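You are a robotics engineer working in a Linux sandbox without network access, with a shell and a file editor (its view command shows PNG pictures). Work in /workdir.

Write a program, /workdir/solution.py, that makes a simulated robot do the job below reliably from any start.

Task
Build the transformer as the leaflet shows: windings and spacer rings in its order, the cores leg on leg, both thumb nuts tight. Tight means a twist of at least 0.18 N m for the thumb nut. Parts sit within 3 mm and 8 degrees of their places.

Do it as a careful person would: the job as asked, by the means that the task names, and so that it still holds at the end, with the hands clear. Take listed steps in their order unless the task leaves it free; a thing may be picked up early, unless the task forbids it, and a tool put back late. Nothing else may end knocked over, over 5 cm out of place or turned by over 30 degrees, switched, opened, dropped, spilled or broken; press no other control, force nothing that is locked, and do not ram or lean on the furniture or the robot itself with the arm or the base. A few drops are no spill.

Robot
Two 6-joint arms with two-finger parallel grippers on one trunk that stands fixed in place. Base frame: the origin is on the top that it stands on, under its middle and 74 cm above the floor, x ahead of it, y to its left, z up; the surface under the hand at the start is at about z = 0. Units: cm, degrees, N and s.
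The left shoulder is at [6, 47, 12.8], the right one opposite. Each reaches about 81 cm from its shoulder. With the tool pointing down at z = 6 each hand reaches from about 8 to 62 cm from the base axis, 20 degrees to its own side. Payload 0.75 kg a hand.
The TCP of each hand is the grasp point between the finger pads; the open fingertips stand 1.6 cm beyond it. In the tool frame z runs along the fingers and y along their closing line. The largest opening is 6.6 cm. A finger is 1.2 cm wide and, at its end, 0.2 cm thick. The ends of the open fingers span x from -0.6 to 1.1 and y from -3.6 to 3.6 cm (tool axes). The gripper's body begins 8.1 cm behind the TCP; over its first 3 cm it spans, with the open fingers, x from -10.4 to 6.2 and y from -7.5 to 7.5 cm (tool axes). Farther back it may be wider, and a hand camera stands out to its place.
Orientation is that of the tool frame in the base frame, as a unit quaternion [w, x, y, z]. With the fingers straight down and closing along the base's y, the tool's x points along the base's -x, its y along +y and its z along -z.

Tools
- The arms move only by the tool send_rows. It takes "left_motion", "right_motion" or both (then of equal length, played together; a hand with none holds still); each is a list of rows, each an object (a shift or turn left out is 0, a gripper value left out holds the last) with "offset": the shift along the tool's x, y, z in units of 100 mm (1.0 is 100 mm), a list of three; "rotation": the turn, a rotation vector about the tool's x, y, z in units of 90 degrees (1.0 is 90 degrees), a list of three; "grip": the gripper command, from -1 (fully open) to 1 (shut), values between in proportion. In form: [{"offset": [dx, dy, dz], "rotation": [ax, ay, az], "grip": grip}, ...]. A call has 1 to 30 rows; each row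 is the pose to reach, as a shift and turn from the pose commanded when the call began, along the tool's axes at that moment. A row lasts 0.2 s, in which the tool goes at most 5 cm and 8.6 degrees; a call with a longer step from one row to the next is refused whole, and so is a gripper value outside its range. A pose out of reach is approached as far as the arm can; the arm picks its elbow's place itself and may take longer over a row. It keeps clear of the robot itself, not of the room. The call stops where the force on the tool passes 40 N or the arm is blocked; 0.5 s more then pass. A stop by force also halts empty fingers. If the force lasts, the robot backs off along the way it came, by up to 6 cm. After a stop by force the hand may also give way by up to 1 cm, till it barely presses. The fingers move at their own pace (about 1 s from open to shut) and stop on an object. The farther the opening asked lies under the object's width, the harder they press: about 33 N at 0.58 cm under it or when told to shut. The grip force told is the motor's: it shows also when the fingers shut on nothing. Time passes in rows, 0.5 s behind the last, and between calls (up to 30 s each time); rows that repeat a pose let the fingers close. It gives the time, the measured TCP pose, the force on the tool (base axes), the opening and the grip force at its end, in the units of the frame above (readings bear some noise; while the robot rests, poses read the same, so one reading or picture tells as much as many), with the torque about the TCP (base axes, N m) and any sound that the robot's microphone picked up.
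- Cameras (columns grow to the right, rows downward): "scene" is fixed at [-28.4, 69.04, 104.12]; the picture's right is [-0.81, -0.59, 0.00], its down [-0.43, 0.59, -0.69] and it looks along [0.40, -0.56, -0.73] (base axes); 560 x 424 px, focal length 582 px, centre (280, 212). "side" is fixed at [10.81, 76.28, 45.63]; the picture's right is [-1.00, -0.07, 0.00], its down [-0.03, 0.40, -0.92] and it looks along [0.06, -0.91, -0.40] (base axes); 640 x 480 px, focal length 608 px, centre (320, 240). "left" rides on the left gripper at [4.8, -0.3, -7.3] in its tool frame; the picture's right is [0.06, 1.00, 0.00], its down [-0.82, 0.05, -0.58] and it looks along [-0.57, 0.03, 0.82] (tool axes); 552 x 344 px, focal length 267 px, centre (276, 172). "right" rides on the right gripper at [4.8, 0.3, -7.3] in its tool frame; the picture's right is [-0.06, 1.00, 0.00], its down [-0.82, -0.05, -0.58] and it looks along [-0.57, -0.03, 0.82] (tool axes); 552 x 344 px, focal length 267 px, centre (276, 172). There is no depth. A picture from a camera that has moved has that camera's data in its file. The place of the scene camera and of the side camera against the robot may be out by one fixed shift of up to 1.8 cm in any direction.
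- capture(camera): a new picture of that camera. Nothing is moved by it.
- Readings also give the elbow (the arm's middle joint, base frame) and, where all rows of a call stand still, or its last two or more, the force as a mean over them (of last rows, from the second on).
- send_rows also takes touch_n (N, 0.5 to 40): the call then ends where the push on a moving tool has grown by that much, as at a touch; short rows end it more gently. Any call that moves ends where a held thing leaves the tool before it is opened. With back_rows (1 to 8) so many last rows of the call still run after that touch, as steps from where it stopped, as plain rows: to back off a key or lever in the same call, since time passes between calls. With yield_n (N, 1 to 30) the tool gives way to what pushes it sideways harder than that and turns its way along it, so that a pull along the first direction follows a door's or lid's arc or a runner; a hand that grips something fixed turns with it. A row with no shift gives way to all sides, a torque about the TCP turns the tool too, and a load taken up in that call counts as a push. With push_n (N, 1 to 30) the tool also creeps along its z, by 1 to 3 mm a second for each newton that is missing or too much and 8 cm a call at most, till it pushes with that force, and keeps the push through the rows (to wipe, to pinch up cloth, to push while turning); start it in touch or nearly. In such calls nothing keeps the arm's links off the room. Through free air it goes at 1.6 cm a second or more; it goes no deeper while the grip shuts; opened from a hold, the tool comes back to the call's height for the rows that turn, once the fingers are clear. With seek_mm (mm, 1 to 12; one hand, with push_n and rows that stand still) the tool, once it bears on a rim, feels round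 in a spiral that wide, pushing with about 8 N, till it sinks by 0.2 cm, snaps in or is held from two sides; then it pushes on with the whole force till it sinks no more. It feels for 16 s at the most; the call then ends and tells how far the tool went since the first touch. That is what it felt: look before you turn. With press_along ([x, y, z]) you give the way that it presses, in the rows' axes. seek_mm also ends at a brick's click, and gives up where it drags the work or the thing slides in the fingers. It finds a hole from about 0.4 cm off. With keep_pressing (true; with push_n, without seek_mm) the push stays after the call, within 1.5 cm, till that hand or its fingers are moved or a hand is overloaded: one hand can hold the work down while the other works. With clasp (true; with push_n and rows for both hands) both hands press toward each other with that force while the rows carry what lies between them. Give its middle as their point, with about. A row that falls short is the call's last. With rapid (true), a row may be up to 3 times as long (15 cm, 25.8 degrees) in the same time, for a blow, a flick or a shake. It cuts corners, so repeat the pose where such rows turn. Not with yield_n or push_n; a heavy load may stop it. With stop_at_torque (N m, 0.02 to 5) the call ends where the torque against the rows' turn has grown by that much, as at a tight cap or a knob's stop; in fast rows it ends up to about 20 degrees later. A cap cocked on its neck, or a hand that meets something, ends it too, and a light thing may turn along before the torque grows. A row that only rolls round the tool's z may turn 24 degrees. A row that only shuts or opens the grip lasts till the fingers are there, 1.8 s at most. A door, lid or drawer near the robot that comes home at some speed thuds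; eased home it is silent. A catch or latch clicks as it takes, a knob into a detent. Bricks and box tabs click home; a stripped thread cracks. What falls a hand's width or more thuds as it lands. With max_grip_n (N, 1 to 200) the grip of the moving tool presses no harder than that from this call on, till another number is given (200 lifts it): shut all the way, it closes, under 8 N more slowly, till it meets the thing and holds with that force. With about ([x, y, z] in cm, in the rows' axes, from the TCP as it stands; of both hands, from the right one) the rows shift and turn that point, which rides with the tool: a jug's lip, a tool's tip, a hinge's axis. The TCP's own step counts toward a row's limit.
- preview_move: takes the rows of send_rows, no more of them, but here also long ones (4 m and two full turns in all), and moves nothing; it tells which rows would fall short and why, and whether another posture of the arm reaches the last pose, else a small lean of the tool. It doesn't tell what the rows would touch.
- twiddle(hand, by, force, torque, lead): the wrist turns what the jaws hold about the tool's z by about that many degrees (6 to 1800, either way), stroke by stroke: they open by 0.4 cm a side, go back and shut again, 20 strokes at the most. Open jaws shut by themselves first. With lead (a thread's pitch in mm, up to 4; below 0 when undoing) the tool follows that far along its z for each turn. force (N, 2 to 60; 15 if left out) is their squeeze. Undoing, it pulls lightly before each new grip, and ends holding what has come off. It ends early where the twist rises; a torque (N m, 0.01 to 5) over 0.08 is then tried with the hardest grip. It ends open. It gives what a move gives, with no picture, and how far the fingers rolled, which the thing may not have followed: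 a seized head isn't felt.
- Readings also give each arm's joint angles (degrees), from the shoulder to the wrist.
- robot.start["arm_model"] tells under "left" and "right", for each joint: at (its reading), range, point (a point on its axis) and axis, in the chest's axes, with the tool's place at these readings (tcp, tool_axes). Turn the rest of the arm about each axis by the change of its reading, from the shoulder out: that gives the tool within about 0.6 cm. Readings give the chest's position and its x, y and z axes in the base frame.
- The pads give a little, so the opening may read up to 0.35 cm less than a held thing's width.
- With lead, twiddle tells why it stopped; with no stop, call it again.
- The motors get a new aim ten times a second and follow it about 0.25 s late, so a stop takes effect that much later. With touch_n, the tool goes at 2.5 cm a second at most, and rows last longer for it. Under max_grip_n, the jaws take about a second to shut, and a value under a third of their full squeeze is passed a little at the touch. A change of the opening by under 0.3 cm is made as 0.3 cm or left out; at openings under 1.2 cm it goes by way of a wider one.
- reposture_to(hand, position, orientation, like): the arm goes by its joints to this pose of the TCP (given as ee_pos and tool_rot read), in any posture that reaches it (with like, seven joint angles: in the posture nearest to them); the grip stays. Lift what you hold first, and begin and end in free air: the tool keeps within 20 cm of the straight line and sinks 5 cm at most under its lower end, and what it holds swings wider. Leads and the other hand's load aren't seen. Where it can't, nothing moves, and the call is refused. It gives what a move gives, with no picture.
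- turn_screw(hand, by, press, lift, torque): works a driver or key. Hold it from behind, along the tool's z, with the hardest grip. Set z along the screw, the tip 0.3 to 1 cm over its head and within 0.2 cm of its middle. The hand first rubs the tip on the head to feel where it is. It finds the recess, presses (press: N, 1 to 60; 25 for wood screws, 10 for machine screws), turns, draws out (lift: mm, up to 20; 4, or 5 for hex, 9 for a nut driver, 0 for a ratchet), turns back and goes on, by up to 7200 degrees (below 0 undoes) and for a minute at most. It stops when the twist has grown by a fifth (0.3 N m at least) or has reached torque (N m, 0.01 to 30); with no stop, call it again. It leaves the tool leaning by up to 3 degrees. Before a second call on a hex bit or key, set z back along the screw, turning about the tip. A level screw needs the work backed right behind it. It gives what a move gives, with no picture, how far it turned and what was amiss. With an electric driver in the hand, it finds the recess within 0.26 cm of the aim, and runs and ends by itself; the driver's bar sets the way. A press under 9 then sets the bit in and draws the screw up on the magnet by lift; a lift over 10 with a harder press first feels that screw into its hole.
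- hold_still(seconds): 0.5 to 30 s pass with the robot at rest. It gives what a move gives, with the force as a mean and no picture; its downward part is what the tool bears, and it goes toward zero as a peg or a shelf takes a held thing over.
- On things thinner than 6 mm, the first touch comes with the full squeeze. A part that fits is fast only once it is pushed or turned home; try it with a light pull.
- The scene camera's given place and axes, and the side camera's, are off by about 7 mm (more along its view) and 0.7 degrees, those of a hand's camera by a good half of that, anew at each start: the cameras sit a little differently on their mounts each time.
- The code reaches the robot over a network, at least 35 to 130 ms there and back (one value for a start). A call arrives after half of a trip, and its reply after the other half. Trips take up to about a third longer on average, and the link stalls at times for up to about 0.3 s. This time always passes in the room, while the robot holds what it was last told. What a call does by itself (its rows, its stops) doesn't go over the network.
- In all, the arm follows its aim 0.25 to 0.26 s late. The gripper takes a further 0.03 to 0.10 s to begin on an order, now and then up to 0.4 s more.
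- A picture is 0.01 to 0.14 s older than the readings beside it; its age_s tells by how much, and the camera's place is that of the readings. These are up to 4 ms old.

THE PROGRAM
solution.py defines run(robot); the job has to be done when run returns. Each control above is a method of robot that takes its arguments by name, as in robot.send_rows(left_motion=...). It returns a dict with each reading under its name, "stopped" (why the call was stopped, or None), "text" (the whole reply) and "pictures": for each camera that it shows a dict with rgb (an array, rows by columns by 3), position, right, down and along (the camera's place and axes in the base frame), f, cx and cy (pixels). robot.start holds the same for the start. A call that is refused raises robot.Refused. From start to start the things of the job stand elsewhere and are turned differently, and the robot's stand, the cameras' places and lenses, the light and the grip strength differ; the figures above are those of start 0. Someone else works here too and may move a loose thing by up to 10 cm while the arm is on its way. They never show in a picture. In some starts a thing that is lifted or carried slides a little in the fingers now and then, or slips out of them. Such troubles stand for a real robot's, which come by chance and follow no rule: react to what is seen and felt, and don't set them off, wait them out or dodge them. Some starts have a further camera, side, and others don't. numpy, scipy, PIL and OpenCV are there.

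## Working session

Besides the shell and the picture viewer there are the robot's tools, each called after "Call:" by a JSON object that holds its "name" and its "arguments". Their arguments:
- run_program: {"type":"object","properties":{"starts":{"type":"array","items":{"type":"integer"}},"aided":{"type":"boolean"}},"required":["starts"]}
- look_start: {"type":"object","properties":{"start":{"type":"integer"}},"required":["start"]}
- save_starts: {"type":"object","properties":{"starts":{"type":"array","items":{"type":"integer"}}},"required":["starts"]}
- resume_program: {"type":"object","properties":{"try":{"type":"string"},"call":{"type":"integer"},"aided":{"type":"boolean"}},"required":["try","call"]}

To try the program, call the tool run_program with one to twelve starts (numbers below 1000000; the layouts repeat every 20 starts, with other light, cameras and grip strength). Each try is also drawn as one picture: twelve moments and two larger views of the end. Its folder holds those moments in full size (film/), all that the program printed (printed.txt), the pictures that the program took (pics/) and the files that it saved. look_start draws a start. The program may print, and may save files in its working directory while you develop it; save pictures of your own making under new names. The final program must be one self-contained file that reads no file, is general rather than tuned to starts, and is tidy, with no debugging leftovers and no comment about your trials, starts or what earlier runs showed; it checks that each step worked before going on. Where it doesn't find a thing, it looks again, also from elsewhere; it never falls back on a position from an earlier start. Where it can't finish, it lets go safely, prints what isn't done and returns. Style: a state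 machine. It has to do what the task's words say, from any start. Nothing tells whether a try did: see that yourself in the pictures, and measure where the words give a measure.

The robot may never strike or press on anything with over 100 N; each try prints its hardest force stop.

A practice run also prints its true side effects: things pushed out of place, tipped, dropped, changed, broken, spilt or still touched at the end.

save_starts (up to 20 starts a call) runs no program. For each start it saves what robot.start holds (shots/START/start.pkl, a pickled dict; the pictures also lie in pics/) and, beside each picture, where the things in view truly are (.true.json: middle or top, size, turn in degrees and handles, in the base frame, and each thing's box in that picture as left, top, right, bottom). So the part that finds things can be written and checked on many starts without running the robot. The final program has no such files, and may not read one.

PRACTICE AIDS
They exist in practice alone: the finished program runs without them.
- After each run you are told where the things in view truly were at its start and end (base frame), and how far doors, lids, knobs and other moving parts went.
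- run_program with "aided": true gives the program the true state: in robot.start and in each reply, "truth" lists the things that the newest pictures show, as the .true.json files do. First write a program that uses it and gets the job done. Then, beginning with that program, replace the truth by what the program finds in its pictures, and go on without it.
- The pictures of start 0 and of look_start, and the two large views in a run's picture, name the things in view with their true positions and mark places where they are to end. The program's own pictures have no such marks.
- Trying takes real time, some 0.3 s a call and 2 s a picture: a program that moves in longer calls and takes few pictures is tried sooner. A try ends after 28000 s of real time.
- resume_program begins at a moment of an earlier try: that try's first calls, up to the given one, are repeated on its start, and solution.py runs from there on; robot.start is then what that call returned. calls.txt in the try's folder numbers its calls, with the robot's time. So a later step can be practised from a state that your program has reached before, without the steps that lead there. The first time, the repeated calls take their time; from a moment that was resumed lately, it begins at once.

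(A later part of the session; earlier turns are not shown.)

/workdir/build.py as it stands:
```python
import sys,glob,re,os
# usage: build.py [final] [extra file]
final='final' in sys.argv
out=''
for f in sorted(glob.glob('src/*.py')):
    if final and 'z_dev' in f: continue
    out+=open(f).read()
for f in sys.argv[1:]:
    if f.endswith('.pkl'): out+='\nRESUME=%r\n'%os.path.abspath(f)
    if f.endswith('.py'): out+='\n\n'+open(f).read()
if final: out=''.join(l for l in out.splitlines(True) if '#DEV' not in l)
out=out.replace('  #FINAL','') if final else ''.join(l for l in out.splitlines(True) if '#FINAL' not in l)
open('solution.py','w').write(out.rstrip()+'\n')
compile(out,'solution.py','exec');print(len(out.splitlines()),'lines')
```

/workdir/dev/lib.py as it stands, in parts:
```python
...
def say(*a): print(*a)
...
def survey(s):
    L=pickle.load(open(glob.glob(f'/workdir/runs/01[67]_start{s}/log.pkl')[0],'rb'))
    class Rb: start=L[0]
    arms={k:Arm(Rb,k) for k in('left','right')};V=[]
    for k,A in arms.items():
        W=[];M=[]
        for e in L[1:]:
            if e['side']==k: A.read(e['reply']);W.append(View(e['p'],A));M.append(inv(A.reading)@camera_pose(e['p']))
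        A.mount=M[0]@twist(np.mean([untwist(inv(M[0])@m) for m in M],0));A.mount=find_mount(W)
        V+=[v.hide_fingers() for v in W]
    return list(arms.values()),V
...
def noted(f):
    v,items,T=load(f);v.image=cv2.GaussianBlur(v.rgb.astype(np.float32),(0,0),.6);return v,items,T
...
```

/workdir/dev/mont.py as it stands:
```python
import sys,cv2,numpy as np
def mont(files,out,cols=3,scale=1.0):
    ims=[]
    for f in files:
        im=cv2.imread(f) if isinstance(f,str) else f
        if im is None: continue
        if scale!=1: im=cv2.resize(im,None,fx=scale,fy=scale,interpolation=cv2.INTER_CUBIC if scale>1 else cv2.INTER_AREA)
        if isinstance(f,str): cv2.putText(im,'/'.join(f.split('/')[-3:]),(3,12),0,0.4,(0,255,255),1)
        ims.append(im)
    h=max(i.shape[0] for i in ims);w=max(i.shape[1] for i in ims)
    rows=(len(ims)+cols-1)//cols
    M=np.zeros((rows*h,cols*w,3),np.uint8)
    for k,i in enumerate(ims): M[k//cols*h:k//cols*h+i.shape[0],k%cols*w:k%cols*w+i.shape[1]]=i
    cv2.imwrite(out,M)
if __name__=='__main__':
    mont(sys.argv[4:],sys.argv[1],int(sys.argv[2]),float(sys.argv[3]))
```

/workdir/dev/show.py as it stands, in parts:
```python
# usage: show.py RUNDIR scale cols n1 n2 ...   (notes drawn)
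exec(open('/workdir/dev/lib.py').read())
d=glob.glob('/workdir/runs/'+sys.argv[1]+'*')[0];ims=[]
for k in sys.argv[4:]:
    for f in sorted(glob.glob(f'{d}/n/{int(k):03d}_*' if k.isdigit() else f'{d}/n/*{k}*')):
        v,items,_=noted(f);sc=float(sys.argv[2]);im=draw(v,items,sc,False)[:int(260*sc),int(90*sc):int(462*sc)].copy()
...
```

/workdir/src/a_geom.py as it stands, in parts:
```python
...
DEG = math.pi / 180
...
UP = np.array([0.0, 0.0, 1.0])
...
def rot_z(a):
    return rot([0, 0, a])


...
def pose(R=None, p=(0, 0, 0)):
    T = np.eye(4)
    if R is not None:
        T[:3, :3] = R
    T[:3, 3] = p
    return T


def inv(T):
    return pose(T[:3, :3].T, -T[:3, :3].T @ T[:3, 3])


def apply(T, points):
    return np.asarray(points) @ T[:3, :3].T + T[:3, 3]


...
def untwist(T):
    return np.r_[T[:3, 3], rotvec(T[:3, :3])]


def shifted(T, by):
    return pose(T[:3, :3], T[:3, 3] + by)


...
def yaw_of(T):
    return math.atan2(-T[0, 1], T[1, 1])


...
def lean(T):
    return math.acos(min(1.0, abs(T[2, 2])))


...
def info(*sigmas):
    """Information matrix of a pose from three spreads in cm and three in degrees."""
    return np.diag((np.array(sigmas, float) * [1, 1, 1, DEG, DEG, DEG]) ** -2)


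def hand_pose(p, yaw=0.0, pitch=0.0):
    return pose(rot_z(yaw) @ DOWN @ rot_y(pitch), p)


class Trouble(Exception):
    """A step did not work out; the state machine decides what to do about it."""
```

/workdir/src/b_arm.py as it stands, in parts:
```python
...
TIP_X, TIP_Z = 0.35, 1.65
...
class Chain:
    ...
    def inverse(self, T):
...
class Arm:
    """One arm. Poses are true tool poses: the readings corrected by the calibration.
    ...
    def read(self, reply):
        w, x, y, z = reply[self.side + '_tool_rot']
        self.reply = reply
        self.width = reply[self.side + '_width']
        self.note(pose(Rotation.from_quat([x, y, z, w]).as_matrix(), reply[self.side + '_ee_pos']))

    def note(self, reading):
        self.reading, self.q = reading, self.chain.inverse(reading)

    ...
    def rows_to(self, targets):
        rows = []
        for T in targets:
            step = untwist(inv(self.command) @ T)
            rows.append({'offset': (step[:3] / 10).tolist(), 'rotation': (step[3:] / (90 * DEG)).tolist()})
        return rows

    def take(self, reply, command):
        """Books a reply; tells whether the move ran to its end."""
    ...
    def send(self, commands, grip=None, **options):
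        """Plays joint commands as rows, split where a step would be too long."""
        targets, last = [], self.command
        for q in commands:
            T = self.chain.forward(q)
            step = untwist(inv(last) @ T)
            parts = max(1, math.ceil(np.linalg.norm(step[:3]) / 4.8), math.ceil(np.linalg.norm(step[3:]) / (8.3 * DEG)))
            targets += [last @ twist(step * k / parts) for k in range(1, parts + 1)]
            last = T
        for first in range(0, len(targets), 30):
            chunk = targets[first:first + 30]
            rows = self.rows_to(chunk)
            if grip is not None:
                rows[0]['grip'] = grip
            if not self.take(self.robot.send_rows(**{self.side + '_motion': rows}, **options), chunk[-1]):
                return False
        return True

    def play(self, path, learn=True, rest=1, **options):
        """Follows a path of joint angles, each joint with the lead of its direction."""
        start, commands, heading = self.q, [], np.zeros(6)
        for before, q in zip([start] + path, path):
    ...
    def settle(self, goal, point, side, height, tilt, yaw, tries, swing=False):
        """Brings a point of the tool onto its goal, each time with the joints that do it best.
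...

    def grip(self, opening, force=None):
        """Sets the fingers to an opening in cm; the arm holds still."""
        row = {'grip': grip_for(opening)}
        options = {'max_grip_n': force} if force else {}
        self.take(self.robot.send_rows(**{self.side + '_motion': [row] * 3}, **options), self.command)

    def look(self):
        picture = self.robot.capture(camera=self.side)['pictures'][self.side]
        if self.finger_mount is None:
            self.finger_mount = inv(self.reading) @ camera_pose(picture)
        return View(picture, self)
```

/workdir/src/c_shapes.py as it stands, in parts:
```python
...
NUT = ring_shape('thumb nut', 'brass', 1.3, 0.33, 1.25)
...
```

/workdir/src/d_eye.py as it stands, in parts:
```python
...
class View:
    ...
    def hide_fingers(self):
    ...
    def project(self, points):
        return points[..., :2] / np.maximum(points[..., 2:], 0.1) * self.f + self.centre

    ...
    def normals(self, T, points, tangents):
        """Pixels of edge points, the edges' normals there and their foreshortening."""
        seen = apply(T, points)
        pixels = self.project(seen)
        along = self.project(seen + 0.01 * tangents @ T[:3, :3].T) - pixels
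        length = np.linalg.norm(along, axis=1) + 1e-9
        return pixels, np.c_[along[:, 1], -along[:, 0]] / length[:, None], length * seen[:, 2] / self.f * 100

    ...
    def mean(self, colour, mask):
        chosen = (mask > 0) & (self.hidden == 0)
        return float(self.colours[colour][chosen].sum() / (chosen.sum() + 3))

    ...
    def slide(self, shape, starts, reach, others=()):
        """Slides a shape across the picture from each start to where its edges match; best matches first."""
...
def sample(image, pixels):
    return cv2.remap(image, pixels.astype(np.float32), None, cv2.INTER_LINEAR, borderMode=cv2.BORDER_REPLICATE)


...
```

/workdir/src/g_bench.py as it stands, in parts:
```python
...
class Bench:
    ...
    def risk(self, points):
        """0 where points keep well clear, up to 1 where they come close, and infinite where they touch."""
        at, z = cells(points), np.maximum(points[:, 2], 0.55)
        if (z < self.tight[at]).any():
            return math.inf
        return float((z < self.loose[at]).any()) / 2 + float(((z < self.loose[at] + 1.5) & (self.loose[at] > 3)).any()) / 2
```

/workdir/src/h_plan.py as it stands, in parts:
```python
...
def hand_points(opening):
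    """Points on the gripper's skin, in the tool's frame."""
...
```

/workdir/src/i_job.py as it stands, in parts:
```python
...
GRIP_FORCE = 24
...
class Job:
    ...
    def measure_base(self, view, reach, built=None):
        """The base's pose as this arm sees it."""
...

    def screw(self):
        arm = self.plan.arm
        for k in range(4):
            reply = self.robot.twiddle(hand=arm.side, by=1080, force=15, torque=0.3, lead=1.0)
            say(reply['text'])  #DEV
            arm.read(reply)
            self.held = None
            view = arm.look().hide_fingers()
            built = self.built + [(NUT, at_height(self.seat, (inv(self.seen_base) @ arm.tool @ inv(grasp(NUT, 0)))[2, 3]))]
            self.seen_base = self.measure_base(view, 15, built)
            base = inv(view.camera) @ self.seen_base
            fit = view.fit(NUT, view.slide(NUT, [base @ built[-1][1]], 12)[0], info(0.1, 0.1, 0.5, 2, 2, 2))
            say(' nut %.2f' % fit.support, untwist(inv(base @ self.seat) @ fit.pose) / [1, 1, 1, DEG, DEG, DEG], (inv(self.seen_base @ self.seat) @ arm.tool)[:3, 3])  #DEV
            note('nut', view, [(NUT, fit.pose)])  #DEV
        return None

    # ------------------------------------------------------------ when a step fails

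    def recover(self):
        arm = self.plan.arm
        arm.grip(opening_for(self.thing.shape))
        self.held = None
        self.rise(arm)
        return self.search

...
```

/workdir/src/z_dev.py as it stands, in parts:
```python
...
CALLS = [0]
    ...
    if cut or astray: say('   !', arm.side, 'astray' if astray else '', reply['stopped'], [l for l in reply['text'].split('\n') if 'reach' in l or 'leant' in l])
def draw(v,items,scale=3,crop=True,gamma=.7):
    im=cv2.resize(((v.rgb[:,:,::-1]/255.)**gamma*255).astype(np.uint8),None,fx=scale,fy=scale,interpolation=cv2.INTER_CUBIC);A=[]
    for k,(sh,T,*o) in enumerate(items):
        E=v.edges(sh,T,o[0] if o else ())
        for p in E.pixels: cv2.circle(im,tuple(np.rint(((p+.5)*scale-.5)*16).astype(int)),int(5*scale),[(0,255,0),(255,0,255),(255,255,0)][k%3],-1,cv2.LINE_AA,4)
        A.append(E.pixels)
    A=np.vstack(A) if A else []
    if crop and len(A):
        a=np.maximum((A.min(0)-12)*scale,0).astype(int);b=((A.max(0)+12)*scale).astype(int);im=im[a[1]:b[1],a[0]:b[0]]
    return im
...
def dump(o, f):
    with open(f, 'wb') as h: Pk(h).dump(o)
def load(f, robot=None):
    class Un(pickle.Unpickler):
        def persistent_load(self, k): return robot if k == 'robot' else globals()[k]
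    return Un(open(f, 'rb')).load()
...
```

View /tmp/a.png

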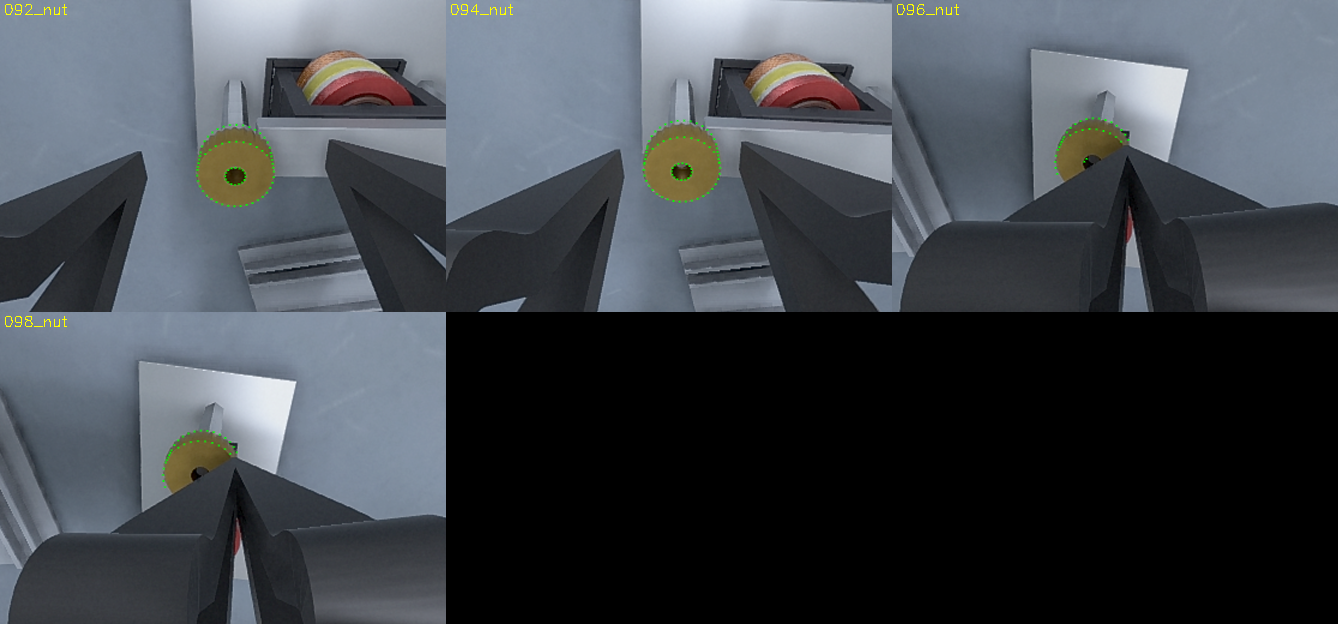

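```bash
cd /workdir; for s in 5 18; do echo "== $s"; grep -B7 -A6 "stopped on its way" runs/024_start$s/log.txt | grep -v "^   s" | cut -c1-200; done; echo; grep -B4 -A6 "not where it was" runs/024_start16/log.txt | cut -c1-160 | head -14; echo; awk '/PLAN upper core/,/\] lower/' runs/024_start5/log.txt | cut -c1-170
```

```text
== 5
 close 0.95 [-0.11  0.03 -0.16 -0.17 -0.36  0.12]
[225] pick
 pick True [ 0.11 -0.11  0.15] width 4.03 force 25.6
   ! left  stopped in row 6 (left hand): the held thing left the tool; the commanded pose is now the measured one []
TROUBLE the left arm was stopped on its way
[231] dropped
[232] recover
[234] search
 found [47.37 14.16  0.  ] 0.8769578548079584
[240] choose
PLAN taped winding left cost 2.0 pitch 0 [21.  0.  0.]
== 18
[142] pick
 pick True [-0.06  0.03  0.05] width 4.11 force 25.7
   ! left  stopped in row 6 (left hand): the held thing left the tool; the commanded pose is now the measured one []
TROUBLE the left arm was stopped on its way
[149] dropped
[150] recover
[152] search
 found [18.27 11.09  0.  ] 0.9042809054325514
[158] choose
PLAN copper winding left cost 0.0 pitch 0 [32.82 -0.91  1.77]

[55] choose
PLAN lower core right cost 0.1 pitch 0 [32.13 -6.24  0.8 ]
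[55] approach
 close 0.00 [-1.01  0.36 -0.8  -0.05 -0.01 27.7 ]
TROUBLE the lower core is not where it was
[58] recover
[61] search
 found [11.81 -9.97  0.  ] 0.7718284883368554
[67] choose
PLAN lower core right cost 0.1 pitch 0 [32.13 -6.24  0.8 ]
[67] approach

PLAN upper core right cost 0.4 pitch -10 [ 35.53 -10.4    3.88]
[351] approach
 close 0.86 [ 0.03  0.11  0.08 -0.53  0.67 -0.21]
[353] pick
   s [ 0.02  0.12 -0.28  0.05 -0.06  0.03] [ 0.    0.    0.58  0.   -1.    0.  ]
   s [-0.02  0.04 -0.14 -0.35  0.01  0.18] [ 0.    0.    0.29  0.   -0.4  -0.18]
 pick True [ 0.03 -0.04 -0.01] width 2.15 force 25.7
 held 0.99 62 [-0.03 -0.01  0.1   0.01  0.3   0.25]
[359] carry
 held 0.99 62 [ 0.02 -0.   -0.02 -0.   -0.97 -0.02]
 base 0.99 78 [-0.01  0.02 -0.01 -0.06 -0.02  0.08]
[362] aim
 held 0.94 62 [-0.01  0.    0.01  0.02  0.28  0.  ]
 base 0.99 87 [ 0.01 -0.    0.01 -0.06  0.23 -0.03]
   s [ 0.03  0.05 -0.    0.63 -0.19 -0.06] [ 0.   -0.    0.    0.    0.    0.07]
   s [-0.02  0.06 -0.    0.71 -0.07  0.11] [ 0.   -0.    0.    0.15  0.   -0.17]
   s [ 0.04  0.02 -0.    0.56 -0.22 -0.07] [ 0.   -0.    0.    0.    0.    0.01]
   s [ 0.04  0.01 -0.    0.68 -0.38  0.09] [ 0.   -0.    0.    0.    0.   -0.16]
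   s [ 0.07 -0.02 -0.    0.75 -0.41 -0.22] [ 0.   -0.    0.   -0.18  0.    0.27]
   s [-0.14 -0.04 -0.    1.   -0.26  0.23] [ 0.   -0.    0.    0.23  0.28 -0.29]
   s [ 0.09  0.07 -0.    1.31 -0.87 -0.15] [ 0.   -0.    0.    0.   -0.28  0.  ]
   s [-0.13 -0.2  -0.    0.93 -0.49 -0.19] [ 0.   -0.    0.    0.    0.58  0.13]
   s [-0.   -0.   -0.    1.54 -0.96 -0.12] [ 0.   -0.    0.    0.    0.    0.12]
   s [-0.06 -0.06 -0.    1.53 -0.89 -0.12] [ 0.   -0.    0.    0.    0.21  0.14]
   s [-0.03 -0.02 -0.    1.85 -1.11 -0.11] [0.   0.   0.   0.   0.   0.14]
   s [-0.12 -0.11 -0.    1.77 -1.1  -0.  ] [ 0.   -0.    0.    0.    0.38  0.  ]
 settled False [ 0.01 -0.09  0.    1.88 -1.42 -0.11] hover -1.8315777112338436
[376] enter
 dipped 0.45 [ 0.04  2.64 -0.99 -0.07 -0.16 -0.19] [ 0.64 -0.08  0.2   0.15  1.62  0.35] [-3.9, -3.9, 3.7]
 held 0.97 62 [-0.01 -0.    0.01 -0.08  0.62 -0.05]
 base 0.96 95 [-0.02  0.01 -0.01  0.11  0.38  0.1 ]
 entered [ 0.64 -0.07  0.24 -0.11  2.08  0.2 ]
[380] aim
 held 0.97 62 [ 0.01  0.   -0.01  0.07 -0.85 -0.01]
 base 1.00 87 [ 0.06 -0.03  0.03 -0.02  0.24 -0.08]
   s [ 0.08  0.04 -0.   -0.37 -0.13 -0.35] [ 0.    0.    0.    0.   -0.21  0.24]
 settled True [-0.01  0.02  0.   -0.47 -0.04  0.06] hover -0.6349813781377982
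[383] enter
 dipped 0.3 [-0.03  1.27 -0.02 -0.04  0.   -0.09] [-0.06 -0.01 -0.39  0.3   0.07  0.01] [-2.1, -2.1, -1.3]
 held 0.96 62 [-0.    0.   -0.    0.03  0.03  0.01]
 base 0.92 95 [-0.02  0.03 -0.01  0.16  0.04  0.14]
 entered [-0.02 -0.02 -0.35  0.14  0.31 -0.11]
[385] lower
```

```bash
cd /workdir; python3 - <<'E'
s=open('src/b_arm.py').read()
s=s.replace("""            return False
        for j in np.flatnonzero(heading) if learn else ():
""","""            return False
        log_play(self, start, path, commands[-1], heading, learn)  #DEV
        moved = self.q - start
        heading = np.where((heading == 0) & (np.abs(moved) > 0.12 * DEG), np.sign(moved), heading)
        for j in np.flatnonzero(heading) if learn else ():
""")
s=s.replace('''    def grip(self, opening''','''    def roll(self, by, step, **options):
        """Rolls the wrist alone about the tool's z; tells whether it got there."""
        count = math.ceil(abs(by) / (step * DEG))
        targets = [self.command @ pose(rot_z(by * (k + 1) / count)) for k in range(count)]
        each = min(30, 170 // step)
        for first in range(0, count, each):
            chunk = targets[first:first + each]
            if not self.take(self.robot.send_rows(**{self.side + '_motion': self.rows_to(chunk)}, **options), chunk[-1]):
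                return False
        return True

    @property
    def twist(self):
        """The torque against a clockwise roll, N m."""
        return -float(self.reading[:3, 2] @ self.reply[self.side + '_ft_torque'])

    def grip(self, opening''')
open('src/b_arm.py','w').write(s)

s=open('src/z_dev.py').read()
s=s.replace("def draw(","""def log_play(arm, start, path, command, heading, learn):
    with open('plays.pkl', 'ab') as f: pickle.dump((CALLS[0], arm.side, start, np.array(path), command, heading, learn, arm.q, arm.band.copy(), arm.width, arm.reply[arm.side + '_force']), f)
def draw(""")
open('src/z_dev.py','w').write(s)

s=open('src/i_job.py').read()
a=s.index('    def screw'); b=s.index('    # ------------------------------------------------------------ when a step')
s=s[:a]+'''    def stroke(self):
        """The widest span of rolls, from where the wrist stands, in which the hand keeps clear of everything."""
        arm, ends = self.plan.arm, []
        points = hand_points(4)
        points = points[points[:, 2] < -2]
        for step in (-10 * DEG, 10 * DEG):
            by = 0.0
            while (abs(arm.q[5] - arm.chain.sign * (by + step)) < 165 * DEG
                   and self.bench.risk(apply(arm.tool @ pose(rot_z(by + step)), points)) < math.inf):
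                by += step
            ends.append(by)
        return ends

    def screw(self):
        arm = self.plan.arm
        say(' stroke', np.array(self.stroke()) / DEG)  #DEV
        arm.roll(min(self.stroke()[1], 120 * DEG), 8, stop_at_torque=0.2)
        self.turned = 0
        return self.regrip

    def regrip(self):
        arm = self.plan.arm
        arm.grip(NUT.width * 2 + 1.4)
        self.held = None
        arm.roll(self.stroke()[0], 22)
        view = arm.look().hide_fingers()
        built = self.built + [(NUT, shifted(self.seat, UP * max(0.0, 0.6 - self.turned / 3600)))]
        self.seen_base = self.measure_base(view, 15, built)
        base = inv(view.camera) @ self.seen_base
        fit = view.fit(NUT, view.slide(NUT, [base @ built[-1][1]], 8)[0], info(0.1, 0.1, 0.3, 2, 2, 2))
        say(' nut %.2f' % fit.support, self.turned, untwist(inv(base @ self.seat) @ fit.pose) / [1, 1, 1, DEG, DEG, DEG], apply(inv(self.seen_base @ self.seat) @ arm.tool, (0, 0, TIP_Z)), lean(inv(self.seen_base) @ arm.tool) / DEG)  #DEV
        note('nut', view, [(NUT, fit.pose)])  #DEV
        goal = self.seen_base @ self.seat @ hand_pose((0, 0, 0.38 + TIP_Z), yaw_of(inv(self.seen_base) @ arm.tool))
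        arm.settle(goal, (0, 0, TIP_Z), side=0.08, height=0.14, tilt=1.0, yaw=5, tries=6)
        return self.turn

    def turn(self):
        arm = self.plan.arm
        arm.grip(0, GRIP_FORCE)
        before = arm.q[5]
        say(' gripped', arm.width, arm.twist)  #DEV
        done = arm.roll(self.stroke()[1], 8, stop_at_torque=0.15)
        self.turned += abs(arm.q[5] - before) / DEG
        say(' turned', abs(arm.q[5] - before) / DEG, arm.twist, arm.width, arm.reply[arm.side + '_force'])  #DEV
        if self.turned > 3500:
            raise Trouble('the nut does not tighten')
        return self.regrip if done else self.tighten

    def tighten(self):
        arm = self.plan.arm
        arm.grip(0, 200)
        for k in range(14):
            arm.roll(2 * DEG, 1)
            say('  tight', '%.1f %.1f' % (arm.q[5] / DEG, arm.chain.inverse(arm.command)[5] / DEG), '%.3f' % arm.twist, arm.reply[arm.side + '_force'], arm.width)  #DEV
            if arm.twist > 0.4:
                break
        return self.release

'''+s[b:]
open('src/i_job.py','w').write(s)
E
python3 - <<'E'
import os;os.chdir('/workdir')
exec(open('dev/lib.py').read())
S=pickle.load(open('shots/1/start.pkl','rb'))
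class Rb: start=S
for side in('left','right'):
    A=Arm(Rb,side);q=A.chain.inverse(A.reading@pose(rot_z(.2)));print(side,A.chain.sign,(q-A.q).round(2))
E
python3 build.py
```

```text
left 1.0 [ 0.   0.   0.   0.   0.  -0.2]
right -1.0 [0.  0.  0.  0.  0.  0.2]
1797 lines
```

Call:
{"name": "run_program", "arguments": {"starts": [25,36]}}

```text
start 25: the program ran to its end; ended at 869 s after 575 calls; force stops 0; side effects: tr nut is still touched; picture: runs/025_start25/film.png
truly, at the start (base frame, cm): 
truly, at the end (base frame, cm): transformer base middle [35.3, -10.5, 4.4], turned -117.0 degrees; ferrite core middle [35.4, -10.5, 2.4], turned 63.0 degrees; ferrite core middle [35.5, -10.5, 5.5], turned -117.0 degrees; coil former middle [35.4, -10.5, 3.9], turned -11.0 degrees; copper winding middle [35.5, -10.5, 2.6], turned 18.0 degrees; spacer ring middle [35.5, -10.4, 4.9], turned -28.0 degrees; taped winding middle [35.4, -10.5, 4.2], turned 36.0 degrees; spacer ring middle [35.5, -10.5, 3.4], turned -26.0 degrees; red winding middle [35.5, -10.5, 5.5], turned -170.0 degrees; clamp bar middle [35.4, -10.5, 7.5], turned -117.0 degrees; thumb nut middle [33.1, -15.0, 8.6], turned -156.0 degrees; thumb nut middle [37.6, -6.1, 10.4], turned -129.0 degrees; transformer leaflet middle [57.2, -14.5, 13.3], turned -87.0 degrees; orange fuse middle [34.9, 35.4, 2.6], turned -90.0 degrees; orange fuse middle [30.9, 35.4, 2.6], turned -90.0 degrees; driver card middle [39.3, 35.4, 3.2], turned -90.0 degrees
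Not done: the thumb nut does not go in

start 36: the program ran to its end; ended at 970 s after 588 calls; force stops 0; side effects: tr nut is still touched; picture: runs/025_start36/film.png
truly, at the start (base frame, cm): 
truly, at the end (base frame, cm): transformer base middle [33.1, -6.5, 4.4], turned -12.0 degrees; ferrite core middle [33.1, -6.5, 2.4], turned -12.0 degrees; ferrite core middle [33.1, -6.5, 5.5], turned 167.0 degrees; coil former middle [33.1, -6.5, 3.9], turned 96.0 degrees; copper winding middle [33.1, -6.6, 2.6], turned 37.0 degrees; spacer ring middle [33.1, -6.5, 4.9], turned -100.0 degrees; taped winding middle [33.1, -6.5, 4.2], turned 88.0 degrees; spacer ring middle [33.1, -6.5, 3.4], turned -99.0 degrees; red winding middle [33.1, -6.5, 5.5], turned 81.0 degrees; clamp bar middle [33.1, -6.6, 7.5], turned 168.0 degrees; thumb nut middle [28.2, -5.5, 8.6], turned -163.0 degrees; thumb nut middle [37.2, -6.6, 10.7], turned -28.0 degrees; ribbed parts rest middle [37.0, -23.2, 0.7], turned -70.0 degrees; transformer leaflet middle [56.0, 8.1, 13.3], turned -93.0 degrees; orange fuse middle [34.9, 40.4, 2.6], turned -90.0 degrees; orange fuse middle [30.9, 40.4, 2.6], turned -90.0 degrees
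Not done: the base is not where it was
```

```bash
cd /workdir; for s in 25 36; do echo "== $s"; sed -n '/\] screw/,$p' runs/025_start$s/log.txt | grep -vE "^   s|^\[|^ base" | cut -c1-150 | head -75; done
```

```text
== 25
 stroke [-160.  160.]
 nut 0.69 0 [-0.12  0.11  0.41 -0.54 -0.68  0.01] [-0.03  0.01  0.97] 3.1549985096560147
 gripped 2.48 -0.003350900149257913
 turned 319.48698217470206 0.030089237301191892 2.45 [1.8, 1.2, 0.5]
 nut 0.61 319.48698217470206 [-0.15  0.13  0.29 -0.37 -0.75 -0.01] [ 0.41 -0.    0.46] 0.7602848792116554
 gripped 2.45 -0.010088923104610126
 turned 319.2799022901687 0.02942531907830267 2.45 [0.6, 0.6, -0.2]
 nut 0.70 638.7668844648708 [-0.17  0.17  0.16  0.17 -0.3   0.01] [ 0.01 -0.05  0.43] 0.5872485781794708
 gripped 2.48 0.011940744843693606
 turned 319.51851571326233 0.06011864643920769 2.48 [0.0, 1.2, -0.4]
 nut 0.68 958.2854001781332 [-0.13  0.13  0.13 -0.53 -0.73 -0.  ] [-0.01 -0.03  0.39] 0.6189768020263972
 gripped 2.45 -0.03861560421028205
 turned 319.68238534396085 0.019627209585240203 2.45 [0.5, 0.6, -1.4]
 nut 0.69 1277.967785522094 [-0.15  0.14  0.02 -0.66 -0.71  0.01] [ 0.03 -0.04  0.38] 0.48247730597536453
 gripped 2.48 0.020853588547363713
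 turned 319.786633310586 0.009702050429315517 2.45 [0.4, 1.9, -1.0]
 nut 0.68 1597.75441883268 [-0.15  0.14 -0.07 -0.54 -0.72  0.  ] [ 0.06 -0.01  0.38] 0.5238788363806521
 gripped 2.48 -0.04987463509357895
 turned 319.75624121226895 0.01827998987523123 2.48 [-0.2, 0.4, -0.4]
 nut 0.72 1917.510660044949 [-0.14  0.13 -0.15 -0.74 -0.75  0.01] [0.05 0.02 0.39] 0.5355484120506914
 gripped 2.45 -0.0382079544704652
   ! right astray stopped in row 12 (right hand): the torque grew by the amount asked; the commanded pose is now the measured one []
 turned 251.854809600301 -0.20666396757895833 2.45 [-1.4, -1.0, -0.2]
  tight 94.6 96.9 0.174 [-0.5, -0.7, 0.4] 2.45
  tight 96.2 98.9 0.243 [-1.0, -1.5, 0.0] 2.45
  tight 98.3 100.9 0.242 [-0.5, -1.1, -0.6] 2.45
  tight 100.2 102.9 0.273 [0.3, -0.6, 0.0] 2.45
  tight 102.3 104.9 0.319 [1.1, 1.1, 0.1] 2.45
  tight 103.8 106.9 0.271 [-0.2, -0.3, 0.3] 2.45
  tight 106.0 108.9 0.310 [1.4, 1.9, 0.5] 2.45
  tight 107.9 110.9 0.290 [0.5, 2.7, -0.5] 2.45
  tight 110.1 112.9 0.290 [2.0, 4.0, 0.2] 2.48
  tight 112.3 114.9 0.301 [-0.3, 3.6, -0.2] 2.48
  tight 114.2 116.9 0.268 [1.2, 3.1, -0.5] 2.48
  tight 116.7 118.9 0.118 [0.8, 4.5, 0.4] 2.45
  tight 118.4 120.9 0.120 [0.7, 4.4, 0.7] 2.45
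  tight 120.9 122.9 0.116 [1.1, 3.9, -0.2] 2.41
 check coil former 0.00 0 col 0.95 [0. 0. 0. 0. 0. 0.]
 check thumb nut 0.88 8 col 0.97 [ 0.   -0.01  0.    0.    0.    0.  ]
PLAN thumb nut right cost 3.4 pitch 20 [21.  0.  0.]
 close 1.00 [-0.02  0.03 -0.07  0.11  0.59 -3.28]
 pick True [-0.07 -0.02  0.02] width 2.48 force 23.5
 held 0.98 41 [ 0.05 -0.01 -0.12  0.05  0.22 -0.  ]
PLAN thumb nut right cost 0.0 pitch 0 [37.7  -6.53  7.98]
 close 0.87 [-0.02 -0.1  -0.01 -0.17 -0.05  4.38]
 pick True [-0.04  0.05  0.02] width 2.48 force 24.1
 held 0.90 37 [ 0.2  -0.01 -0.17  0.22 -1.77 -0.  ]
 held 0.94 37 [ 0.04  0.   -0.06  0.12 -0.28  0.07]
 held 0.90 37 [-0.01 -0.    0.02  0.08  0.15  0.07]
 settled True [-0.01 -0.   -0.02  0.28 -0.21 -0.11] hover -0.8168251442955015
 dipped 0.45 [-0.04  0.25  0.39 -0.02  0.28 -0.15] [-0.22 -0.07  0.39 -0.06  0.38  0.21] [-2.0, -2.8, -1.7]
 held 0.90 37 [-0.    0.    0.   -0.02  0.15  0.  ]
 entered [-0.24 -0.05  0.41 -0.12  0.49  0.21]
 held 0.88 37 [ 0.01 -0.   -0.02 -0.01 -0.11  0.  ]
 settled True [ 0.02 -0.02 -0.01  0.5  -0.49 -0.1 ] hover -0.6877118021555599
 dipped 0.45 [-0.    0.41 -0.05 -0.15 -0.16  0.01] [ 0.11  0.01  0.34 -0.07  0.14  0.11] [-1.2, -3.3, 0.3]
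 held 0.89 37 [-0.01  0.    0.01  0.   -0.04 -0.  ]
 entered [ 0.02 -0.03  0.39  0.02 -0.35  0.11]
 held 0.91 37 [ 0.   -0.   -0.   -0.03  0.12 -0.  ]
 settled False [-0.09  0.01 -0.    1.55  0.01  0.01] hover -1.0927243942414506
 dipped 0.45 [ 0.01  0.95 -0.   -0.12  0.03  0.02] [ 0.03 -0.15  0.24 -1.15  0.89 -0.01] [-1.7, -3.5, -0.1]
 held 0.94 37 [ 0.   -0.   -0.01 -0.07  0.18  0.  ]
 entered [-0.03 -0.17  0.29 -0.99  0.71 -0.01]
 held 0.90 37 [-0.02 -0.    0.02 -0.11  0.03  0.  ]
 settled True [-0.02 -0.03 -0.01  0.93 -0.13  0.14] hover -0.5477236521364013
 dipped 0.45 [-0.05  0.29 -0.03  0.05 -0.16 -0.21] [ 0.19 -0.01  0.3  -0.43  0.3   0.01] [0.6, 0.7, 0.0]
 held 0.88 37 [ 0.    0.   -0.   -0.03  0.04  0.  ]
 entered [ 0.11 -0.05  0.3  -0.4   0.01  0.01]
 held 0.86 37 [-0.    0.    0.01 -0.1   0.13 -0.04]
 settled True [-0.02 -0.04 -0.01  1.12 -0.46  0.04] hover -0.4013282969992762
 dipped 0.45 [-0.02  0.03  0.18  0.11 -0.01 -0.03] [-0.06  0.08  0.28 -0.28  0.91 -0.03] [-1.6, -2.2, -0.8]
 held 0.90 37 [ 0.02  0.   -0.02  0.04 -0.4  -0.  ]
 entered [-0.    0.09  0.27 -0.22  0.48 -0.03]
 held 0.88 37 [ 0.01  0.   -0.01  0.09 -0.16  0.  ]
 settled True [ 0.02  0.01 -0.03 -0.04  0.07  0.02] hover -0.47710009033357004
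== 36
 stroke [-160.  160.]
 nut 0.71 0 [-0.16 -0.14  0.37  0.37 -0.64 -0.01] [ 0.21 -0.05  0.8 ] 2.8835418551084238
 gripped 2.48 0.0326426385583135
 turned 319.6268172230747 0.042533123265061146 2.48 [1.6, 1.8, -1.6]
 nut 0.74 319.6268172230747 [-0.17 -0.14  0.25  0.68  0.34 -0.  ] [-0.13  0.03  0.42] 0.03321887945454116
 gripped 2.44 0.0010196887954966147
 turned 319.6601877121157 -0.017855669401777127 2.44 [-0.4, -1.7, -0.9]
 nut 0.75 639.2870049351905 [-0.13 -0.1   0.23  0.93 -0.7   0.  ] [-0.05 -0.09  0.34] 0.2904493879077439
 gripped 2.51 0.008852682559834485
 turned 319.7520730077499 0.05338769844365371 2.51 [-1.0, -1.2, -0.7]
 nut 0.78 959.0390779429404 [-0.14 -0.11  0.12  0.72 -0.8  -0.  ] [ 0.03 -0.07  0.27] 0.20426576487295128
 gripped 2.44 -0.029020072195525725
 turned 319.58700373629966 0.01511499133301526 2.44 [-1.1, -0.9, 0.3]
 nut 0.78 1278.62608167924 [-0.18 -0.15 -0.    0.51  0.06 -0.  ] [0.18 0.01 0.29] 0.15884574508358246
 gripped 2.46 0.010116326048954547
 turned 319.4234660781367 0.03777507035417762 2.44 [-0.5, -0.1, 0.7]
 nut 0.73 1598.0495477573768 [-0.11 -0.11 -0.03  0.97 -0.34 -0.01] [0.11 0.01 0.28] 0.43285723817645727
 gripped 2.51 -0.003458374932724031
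 turned 319.3653561889638 0.02753913143462764 2.51 [2.1, 3.8, -0.3]
 nut 0.83 1917.4149039463405 [-0.19 -0.16 -0.24 -0.25  0.86 -0.  ] [-0.04 -0.08  0.23] 0.6455388257785899
 gripped 2.44 0.013243766717496186
   ! right astray stopped in row 19 (right hand): the torque grew by the amount asked; the commanded pose is now the measured one []
 turned 139.4114573774661 -0.1894819711839214 2.44 [-0.2, 0.4, -0.1]
  tight -18.6 -17.1 0.117 [0.8, 1.4, 1.6] 2.44
  tight -16.6 -15.1 0.179 [0.3, 1.4, 0.8] 2.44
  tight -14.8 -13.1 0.246 [-0.5, 1.3, 1.1] 2.44
  tight -13.1 -11.1 0.285 [0.3, 0.0, 0.6] 2.44
  tight -10.9 -9.1 0.285 [0.6, -0.1, 0.3] 2.44
  tight -9.4 -7.1 0.272 [-0.7, 0.3, 1.1] 2.44
  tight -7.1 -5.1 0.338 [-0.6, -4.0, 1.5] 2.46
  tight -5.4 -3.1 0.287 [-3.1, -3.5, 0.2] 2.46
  tight -3.0 -1.1 0.247 [-2.2, -4.2, 1.3] 2.46
  tight -1.0 0.9 0.243 [-1.7, -2.7, -0.3] 2.48
  tight 0.9 2.9 0.216 [-2.2, -3.1, 1.4] 2.48
  tight 3.4 4.9 0.100 [-2.2, -4.5, 3.5] 2.46
  tight 5.3 6.9 0.110 [-2.0, -1.0, -0.4] 2.46
  tight 7.5 8.9 0.147 [-4.7, -3.9, -0.6] 2.44
 check coil former 0.00 0 col 0.97 [0. 0. 0. 0. 0. 0.]
 check thumb nut 0.85 36 col 0.33 [-0.02  0.03 -0.08  0.04 -0.02  0.  ]
PLAN thumb nut right cost 2.6 pitch 10 [21.  3.  0.]
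 close 0.91 [ 0.12  0.07 -0.03 -0.14 -0.46  0.11]
 pick True [ 0.04 -0.06  0.08] width 2.44 force 23.0
 held 0.91 40 [-0.07 -0.01  0.04  0.13  0.42  0.  ]
PLAN thumb nut right cost 0.0 pitch 0 [36.51 -5.87  7.98]
 close 0.85 [-0.04  0.04 -0.11 -0.01 -0.14  1.43]
 pick True [-0.05 -0.01  0.04] width 2.51 force 22.5
 held 0.92 35 [ 0.11 -0.01 -0.18 -0.07 -1.65  0.  ]
 held 0.93 36 [-0.03 -0.02  0.03 -0.89  0.86  0.1 ]
 held 0.86 36 [-0.01 -0.    0.01 -0.16 -0.04  0.  ]
 settled True [-0.02  0.01 -0.02  0.3   0.14 -0.05] hover -0.892957666342685
 dipped 0.45 [-0.02  1.07 -0.05  0.11 -0.16  0.  ] [ 0.08  0.01 -0.04 -0.18  0.04  0.02] [0.1, -0.1, 1.0]
 held 0.96 35 [ 0.01 -0.01 -0.01 -0.1  -0.47 -0.  ]
 entered [ 0.09 -0.02 -0.06 -0.46 -0.5   0.02]
 held 0.89 35 [ 0.01  0.01 -0.03 -0.14  0.11  0.19]
 settled True [ 0.01  0.01 -0.02  1.02 -0.33 -0.22] hover -0.8430976153620549
 dipped 0.3 [ 0.04  1.17  0.12 -0.07 -0.05  0.08] [-0.06  0.04 -0.27 -0.5   1.31  0.19] [-2.9, -3.6, 0.3]
 held 0.94 35 [ 0.01 -0.01 -0.   -0.01 -0.36 -0.  ]
 entered [-0.1   0.04 -0.25 -0.49  0.96  0.19]
 stroke [-170.  150.]
 nut 0.56 0 [-0.19 -0.06  0.57 -1.06  1.67  0.  ] [-0.13  0.09  0.91] 2.662667317308927
 gripped 1.82 0.030166867424715724
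 turned 319.4828922289991 0.013093629681134398 1.24 [-1.3, -5.1, 3.5]
 nut 0.42 319.4828922289991 [-0.31  0.06  0.6  -1.34  0.56 -0.01] [-0.28  0.76  0.68] 0.6209314754730906
 gripped 0.51 0.017337880817626734
 turned 319.66216699361917 0.02163360805000469 0.51 [-1.4, -1.5, 0.2]
 nut 0.53 639.1450592226183 [-0.08  0.3   0.31  0.36 -0.21 -0.  ] [ 0.   -0.13  0.42] 0.9854126128220178
 gripped 0.51 0.07346492570914002
   ! right astray stopped in row 18 (right hand): the held thing left the tool; the commanded pose is now the measured one []
 turned 308.42489708041666 -0.008221181977764773 0.0 [2.0, 2.0, 0.7]
  tight 147.9 148.4 0.049 [0.6, 2.3, 0.3] 0.0
  tight 150.1 150.4 0.002 [0.0, 0.9, 0.1] 0.0
  tight 152.1 152.4 0.011 [1.6, 0.7, 0.5] 0.0
  tight 153.9 154.4 0.031 [0.9, 1.7, 0.2] 0.0
  tight 156.2 156.4 0.012 [-0.1, 1.3, 0.6] 0.0
  tight 157.9 158.4 0.004 [-0.1, 1.8, 0.6] 0.0
```

```bash
cd /workdir; export OMP_NUM_THREADS=1; ls runs/025_start36/n | tail -22 | tr '\n' ' '; cat > dev/zoom.py <<'E'
# usage: zoom.py RUNDIR scale cols n1 n2 ...   (notes drawn, cropped to 110 px around the item)
exec(open('/workdir/dev/lib.py').read())
d=glob.glob('/workdir/runs/'+sys.argv[1]+'*')[0];ims=[];R=int(os.environ.get('R',60))
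for k in sys.argv[4:]:
    for f in sorted(glob.glob(f'{d}/n/{int(k):03d}_*' if k.isdigit() else f'{d}/n/*{k}*')):
        v,items,_=noted(f);sc=float(sys.argv[2]);im=draw(v,items,sc,False);c=v.project(apply(items[0][1],[0,0,items[0][0].height/2]))
        im=cv2.getRectSubPix(im,(int(2*R*sc),int(2*R*sc)),tuple(c*sc));cv2.putText(im,os.path.basename(f)[:-4],(3,14),0,.5,(0,255,255),1);ims.append(im)
mont(ims,'/tmp/a.png',int(sys.argv[3]))
E
python3 dev/zoom.py 025_start36 2.8 4 nut; ls -la --time-style=full-iso runs/025_start{25,36}/s | awk '{print $7,$9}' | sort | awk 'NR%22==0' | cut -c1-8,19- | tr '\n' ';'
```

```text
108_held.pkl 109_held.pkl 110_base.pkl 111_held.pkl 112_base.pkl 113_held.pkl 114_base.pkl 115_held.pkl 116_base.pkl 117_held.pkl 118_base.pkl 119_base.pkl 120_nut.pkl 121_base.pkl 122_nut.pkl 123_base.pkl 124_nut.pkl 125_base.pkl 126_close.pkl 127_held.pkl 128_held.pkl 129_base.pkl 00:00:57 79_aim.pkl;00:01:40 115_choose.pkl;00:02:29 150_choose.pkl;00:03:30 188_pick.pkl;00:04:23 228_check.pkl;00:05:29 270_carry.pkl;00:06:28 310_release.pkl;00:07:16 345_enter.pkl;00:09:05 381_regrip.pkl;00:13:49 443_tighten.pkl;00:15:47 498_enter.pkl;00:17:26 562_enter.pkl;23:59:14 32.pkl;
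```

View /tmp/a.png

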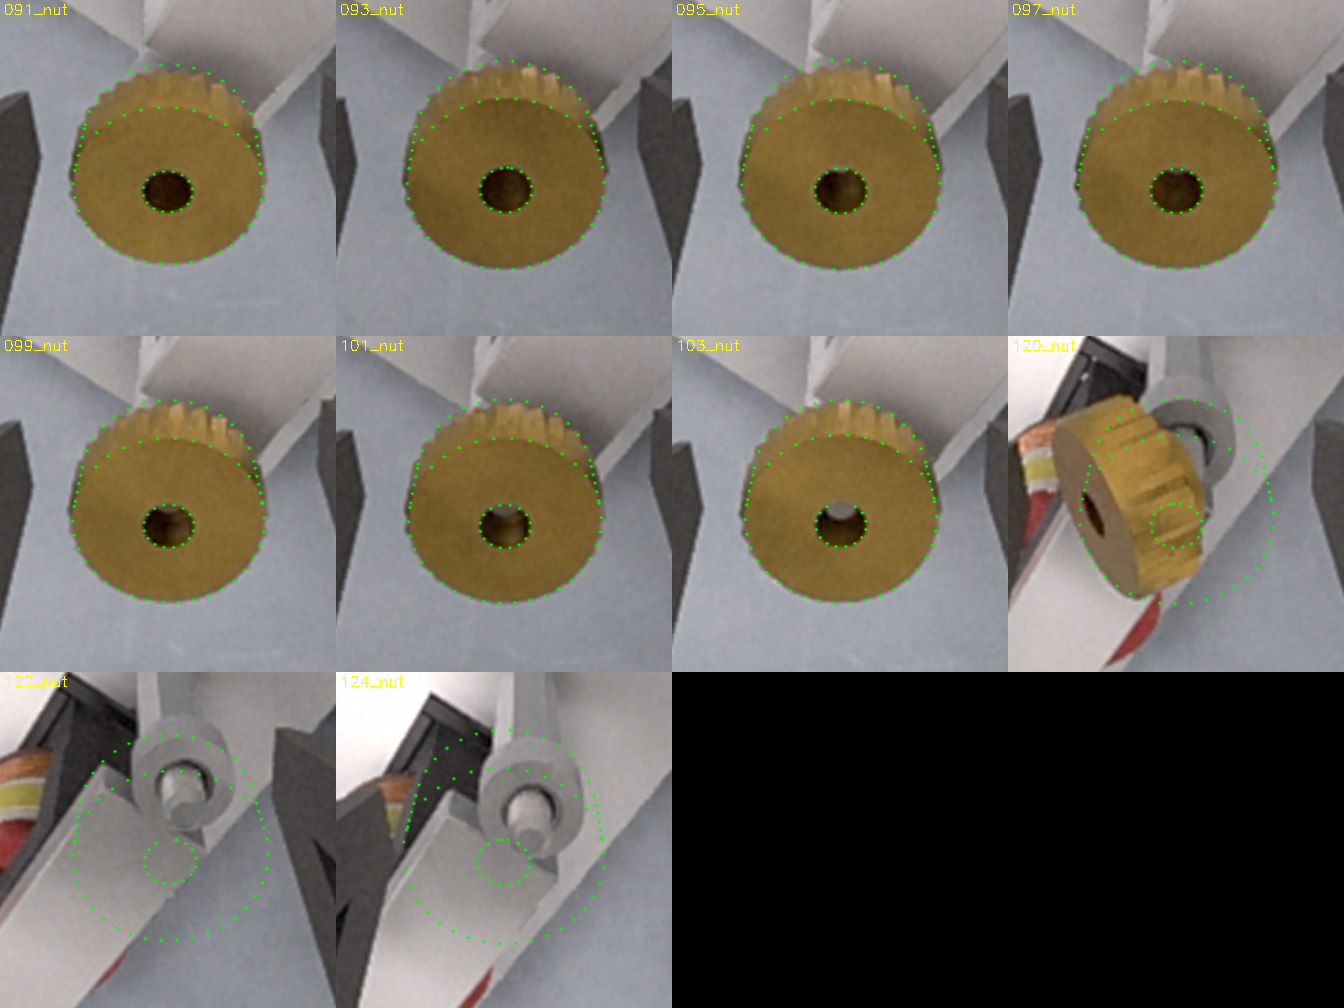

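```bash
cd /workdir; export OMP_NUM_THREADS=1; for s in 4 5 16 18; do ls -l --time-style=full-iso runs/024_start$s/s | awk 'NR>1{print substr($7,1,8)}' | sort | sed -n '1p;$p' | tr '\n' ' '; echo; done
cat > /tmp/n.py <<'E'
exec(open('/workdir/dev/lib.py').read())
def circle(v,T,r,z,angles):
    P=np.c_[r*np.cos(angles),r*np.sin(angles),z+0*angles];Tn=np.c_[-np.sin(angles),np.cos(angles),0*angles]
    return v.normals(T,P,Tn)[:2]
def best(v,T,rs,zs,angles):
    S=np.zeros((len(rs),len(zs)))
    for i,r in enumerate(rs):
        for j,z in enumerate(zs):
            p,n=circle(v,T,r,z,angles);a=sample(v.image,(p+.7*n)[None])[0];b=sample(v.image,(p-.7*n)[None])[0]
            S[i,j]=np.sqrt(np.linalg.norm(a-b,axis=1)).mean()
    i,j=np.unravel_index(S.argmax(),S.shape);return round(rs[i],3),round(zs[j],3)
for run in('025_start25','025_start36'):
    fs=sorted(glob.glob(f'runs/{run}/n/*_nut.pkl'))[:7]
    for f in fs:
        v,it,_=noted(f);k=int(os.path.basename(f)[:3]);b=load(f'runs/{run}/n/{k-1:03d}_base.pkl')[1][0][1]
        x=5*np.sign((inv(b)@it[0][1])[0,3]);T=b@pose(p=(x,0,7.98));eye=inv(T)[:3,3];a0=math.atan2(eye[1],eye[0])
        A=np.linspace(0,2*np.pi,90)
        top=best(v,T,np.arange(1.1,1.35,.005),np.arange(1,2.2,.01),A);hole=best(v,T,np.arange(.25,.4,.005),top[1]+np.arange(-.2,.2,.01),A)
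        bot=best(v,T,[1.25],top[1]+np.arange(-1.5,-.7,.01),a0+np.linspace(-.9,.9,60))
        print(run,k,'eye',eye,'top',top,'hole',hole,'bottom',bot,round(top[1]-bot[1],2))
E
python3 /tmp/n.py; R=32 python3 dev/zoom.py 025_start36 5 4 88 89 84 85 106 107 110 113; ls runs/025_start36/n | sed -n '82,108p' | tr '\n' ' '
```

```text
22:51:42 23:02:19 
22:51:42 23:03:23 
22:51:32 23:02:14 
22:51:41 23:03:41 
025_start25 95 eye [ 4.56 -3.43  9.74] top (np.float64(1.205), np.float64(1.88)) hole (np.float64(0.315), np.float64(1.89)) bottom (1.25, np.float64(0.99)) 0.89
025_start25 97 eye [ 4.37 -3.39  9.55] top (np.float64(1.195), np.float64(1.82)) hole (np.float64(0.32), np.float64(1.82)) bottom (1.25, np.float64(0.95)) 0.87
025_start25 99 eye [ 4.12 -3.49  9.44] top (np.float64(1.2), np.float64(1.73)) hole (np.float64(0.32), np.float64(1.73)) bottom (1.25, np.float64(0.86)) 0.87
025_start25 101 eye [ 4.1  -3.48  9.39] top (np.float64(1.2), np.float64(1.64)) hole (np.float64(0.32), np.float64(1.65)) bottom (1.25, np.float64(0.77)) 0.87
025_start25 103 eye [ 4.09 -3.5   9.39] top (np.float64(1.195), np.float64(1.57)) hole (np.float64(0.315), np.float64(1.58)) bottom (1.25, np.float64(0.71)) 0.86
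025_start25 105 eye [ 4.14 -3.48  9.39] top (np.float64(1.195), np.float64(1.47)) hole (np.float64(0.32), np.float64(1.48)) bottom (1.25, np.float64(0.6)) 0.87
025_start25 107 eye [ 4.12 -3.44  9.4 ] top (np.float64(1.195), np.float64(1.39)) hole (np.float64(0.32), np.float64(1.39)) bottom (1.25, np.float64(0.52)) 0.87
025_start36 91 eye [4.46 2.81 9.86] top (np.float64(1.21), np.float64(1.91)) hole (np.float64(0.315), np.float64(1.93)) bottom (1.25, np.float64(1.09)) 0.82
025_start36 93 eye [3.7  2.7  9.71] top (np.float64(1.205), np.float64(1.84)) hole (np.float64(0.315), np.float64(1.85)) bottom (1.25, np.float64(1.01)) 0.83
025_start36 95 eye [3.85 2.56 9.61] top (np.float64(1.2), np.float64(1.75)) hole (np.float64(0.315), np.float64(1.77)) bottom (1.25, np.float64(0.93)) 0.82
025_start36 97 eye [3.91 2.55 9.55] top (np.float64(1.2), np.float64(1.66)) hole (np.float64(0.315), np.float64(1.68)) bottom (1.25, np.float64(0.86)) 0.8
025_start36 99 eye [4.07 2.59 9.58] top (np.float64(1.205), np.float64(1.59)) hole (np.float64(0.315), np.float64(1.61)) bottom (1.25, np.float64(0.79)) 0.8
025_start36 101 eye [4.06 2.61 9.54] top (np.float64(1.22), np.float64(1.44)) hole (np.float64(0.325), np.float64(1.48)) bottom (1.25, np.float64(0.62)) 0.82
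025_start36 103 eye [3.92 2.59 9.47] top (np.float64(1.215), np.float64(1.36)) hole (np.float64(0.32), np.float64(1.38)) bottom (1.25, np.float64(0.53)) 0.83
082_close.pkl 083_held.pkl 084_held.pkl 085_base.pkl 086_held.pkl 087_base.pkl 088_held.pkl 089_base.pkl 090_base.pkl 091_nut.pkl 092_base.pkl 093_nut.pkl 094_base.pkl 095_nut.pkl 096_base.pkl 097_nut.pkl 098_base.pkl 099_nut.pkl 100_base.pkl 101_nut.pkl 102_base.pkl 103_nut.pkl 104_base.pkl 105_close.pkl 106_held.pkl 107_close.pkl 108_held.pkl Traceback (most recent call last):
  File "/workdir/dev/zoom.py", line 6, in <module>
    v,items,_=noted(f);sc=float(sys.argv[2]);im=draw(v,items,sc,False);c=v.project(apply(items[0][1],[0,0,items[0][0].height/2]))
                                                                                                          ^^^^^^^^^^^^^^^^^^
AttributeError: 'Assembly' object has no attribute 'height'
```

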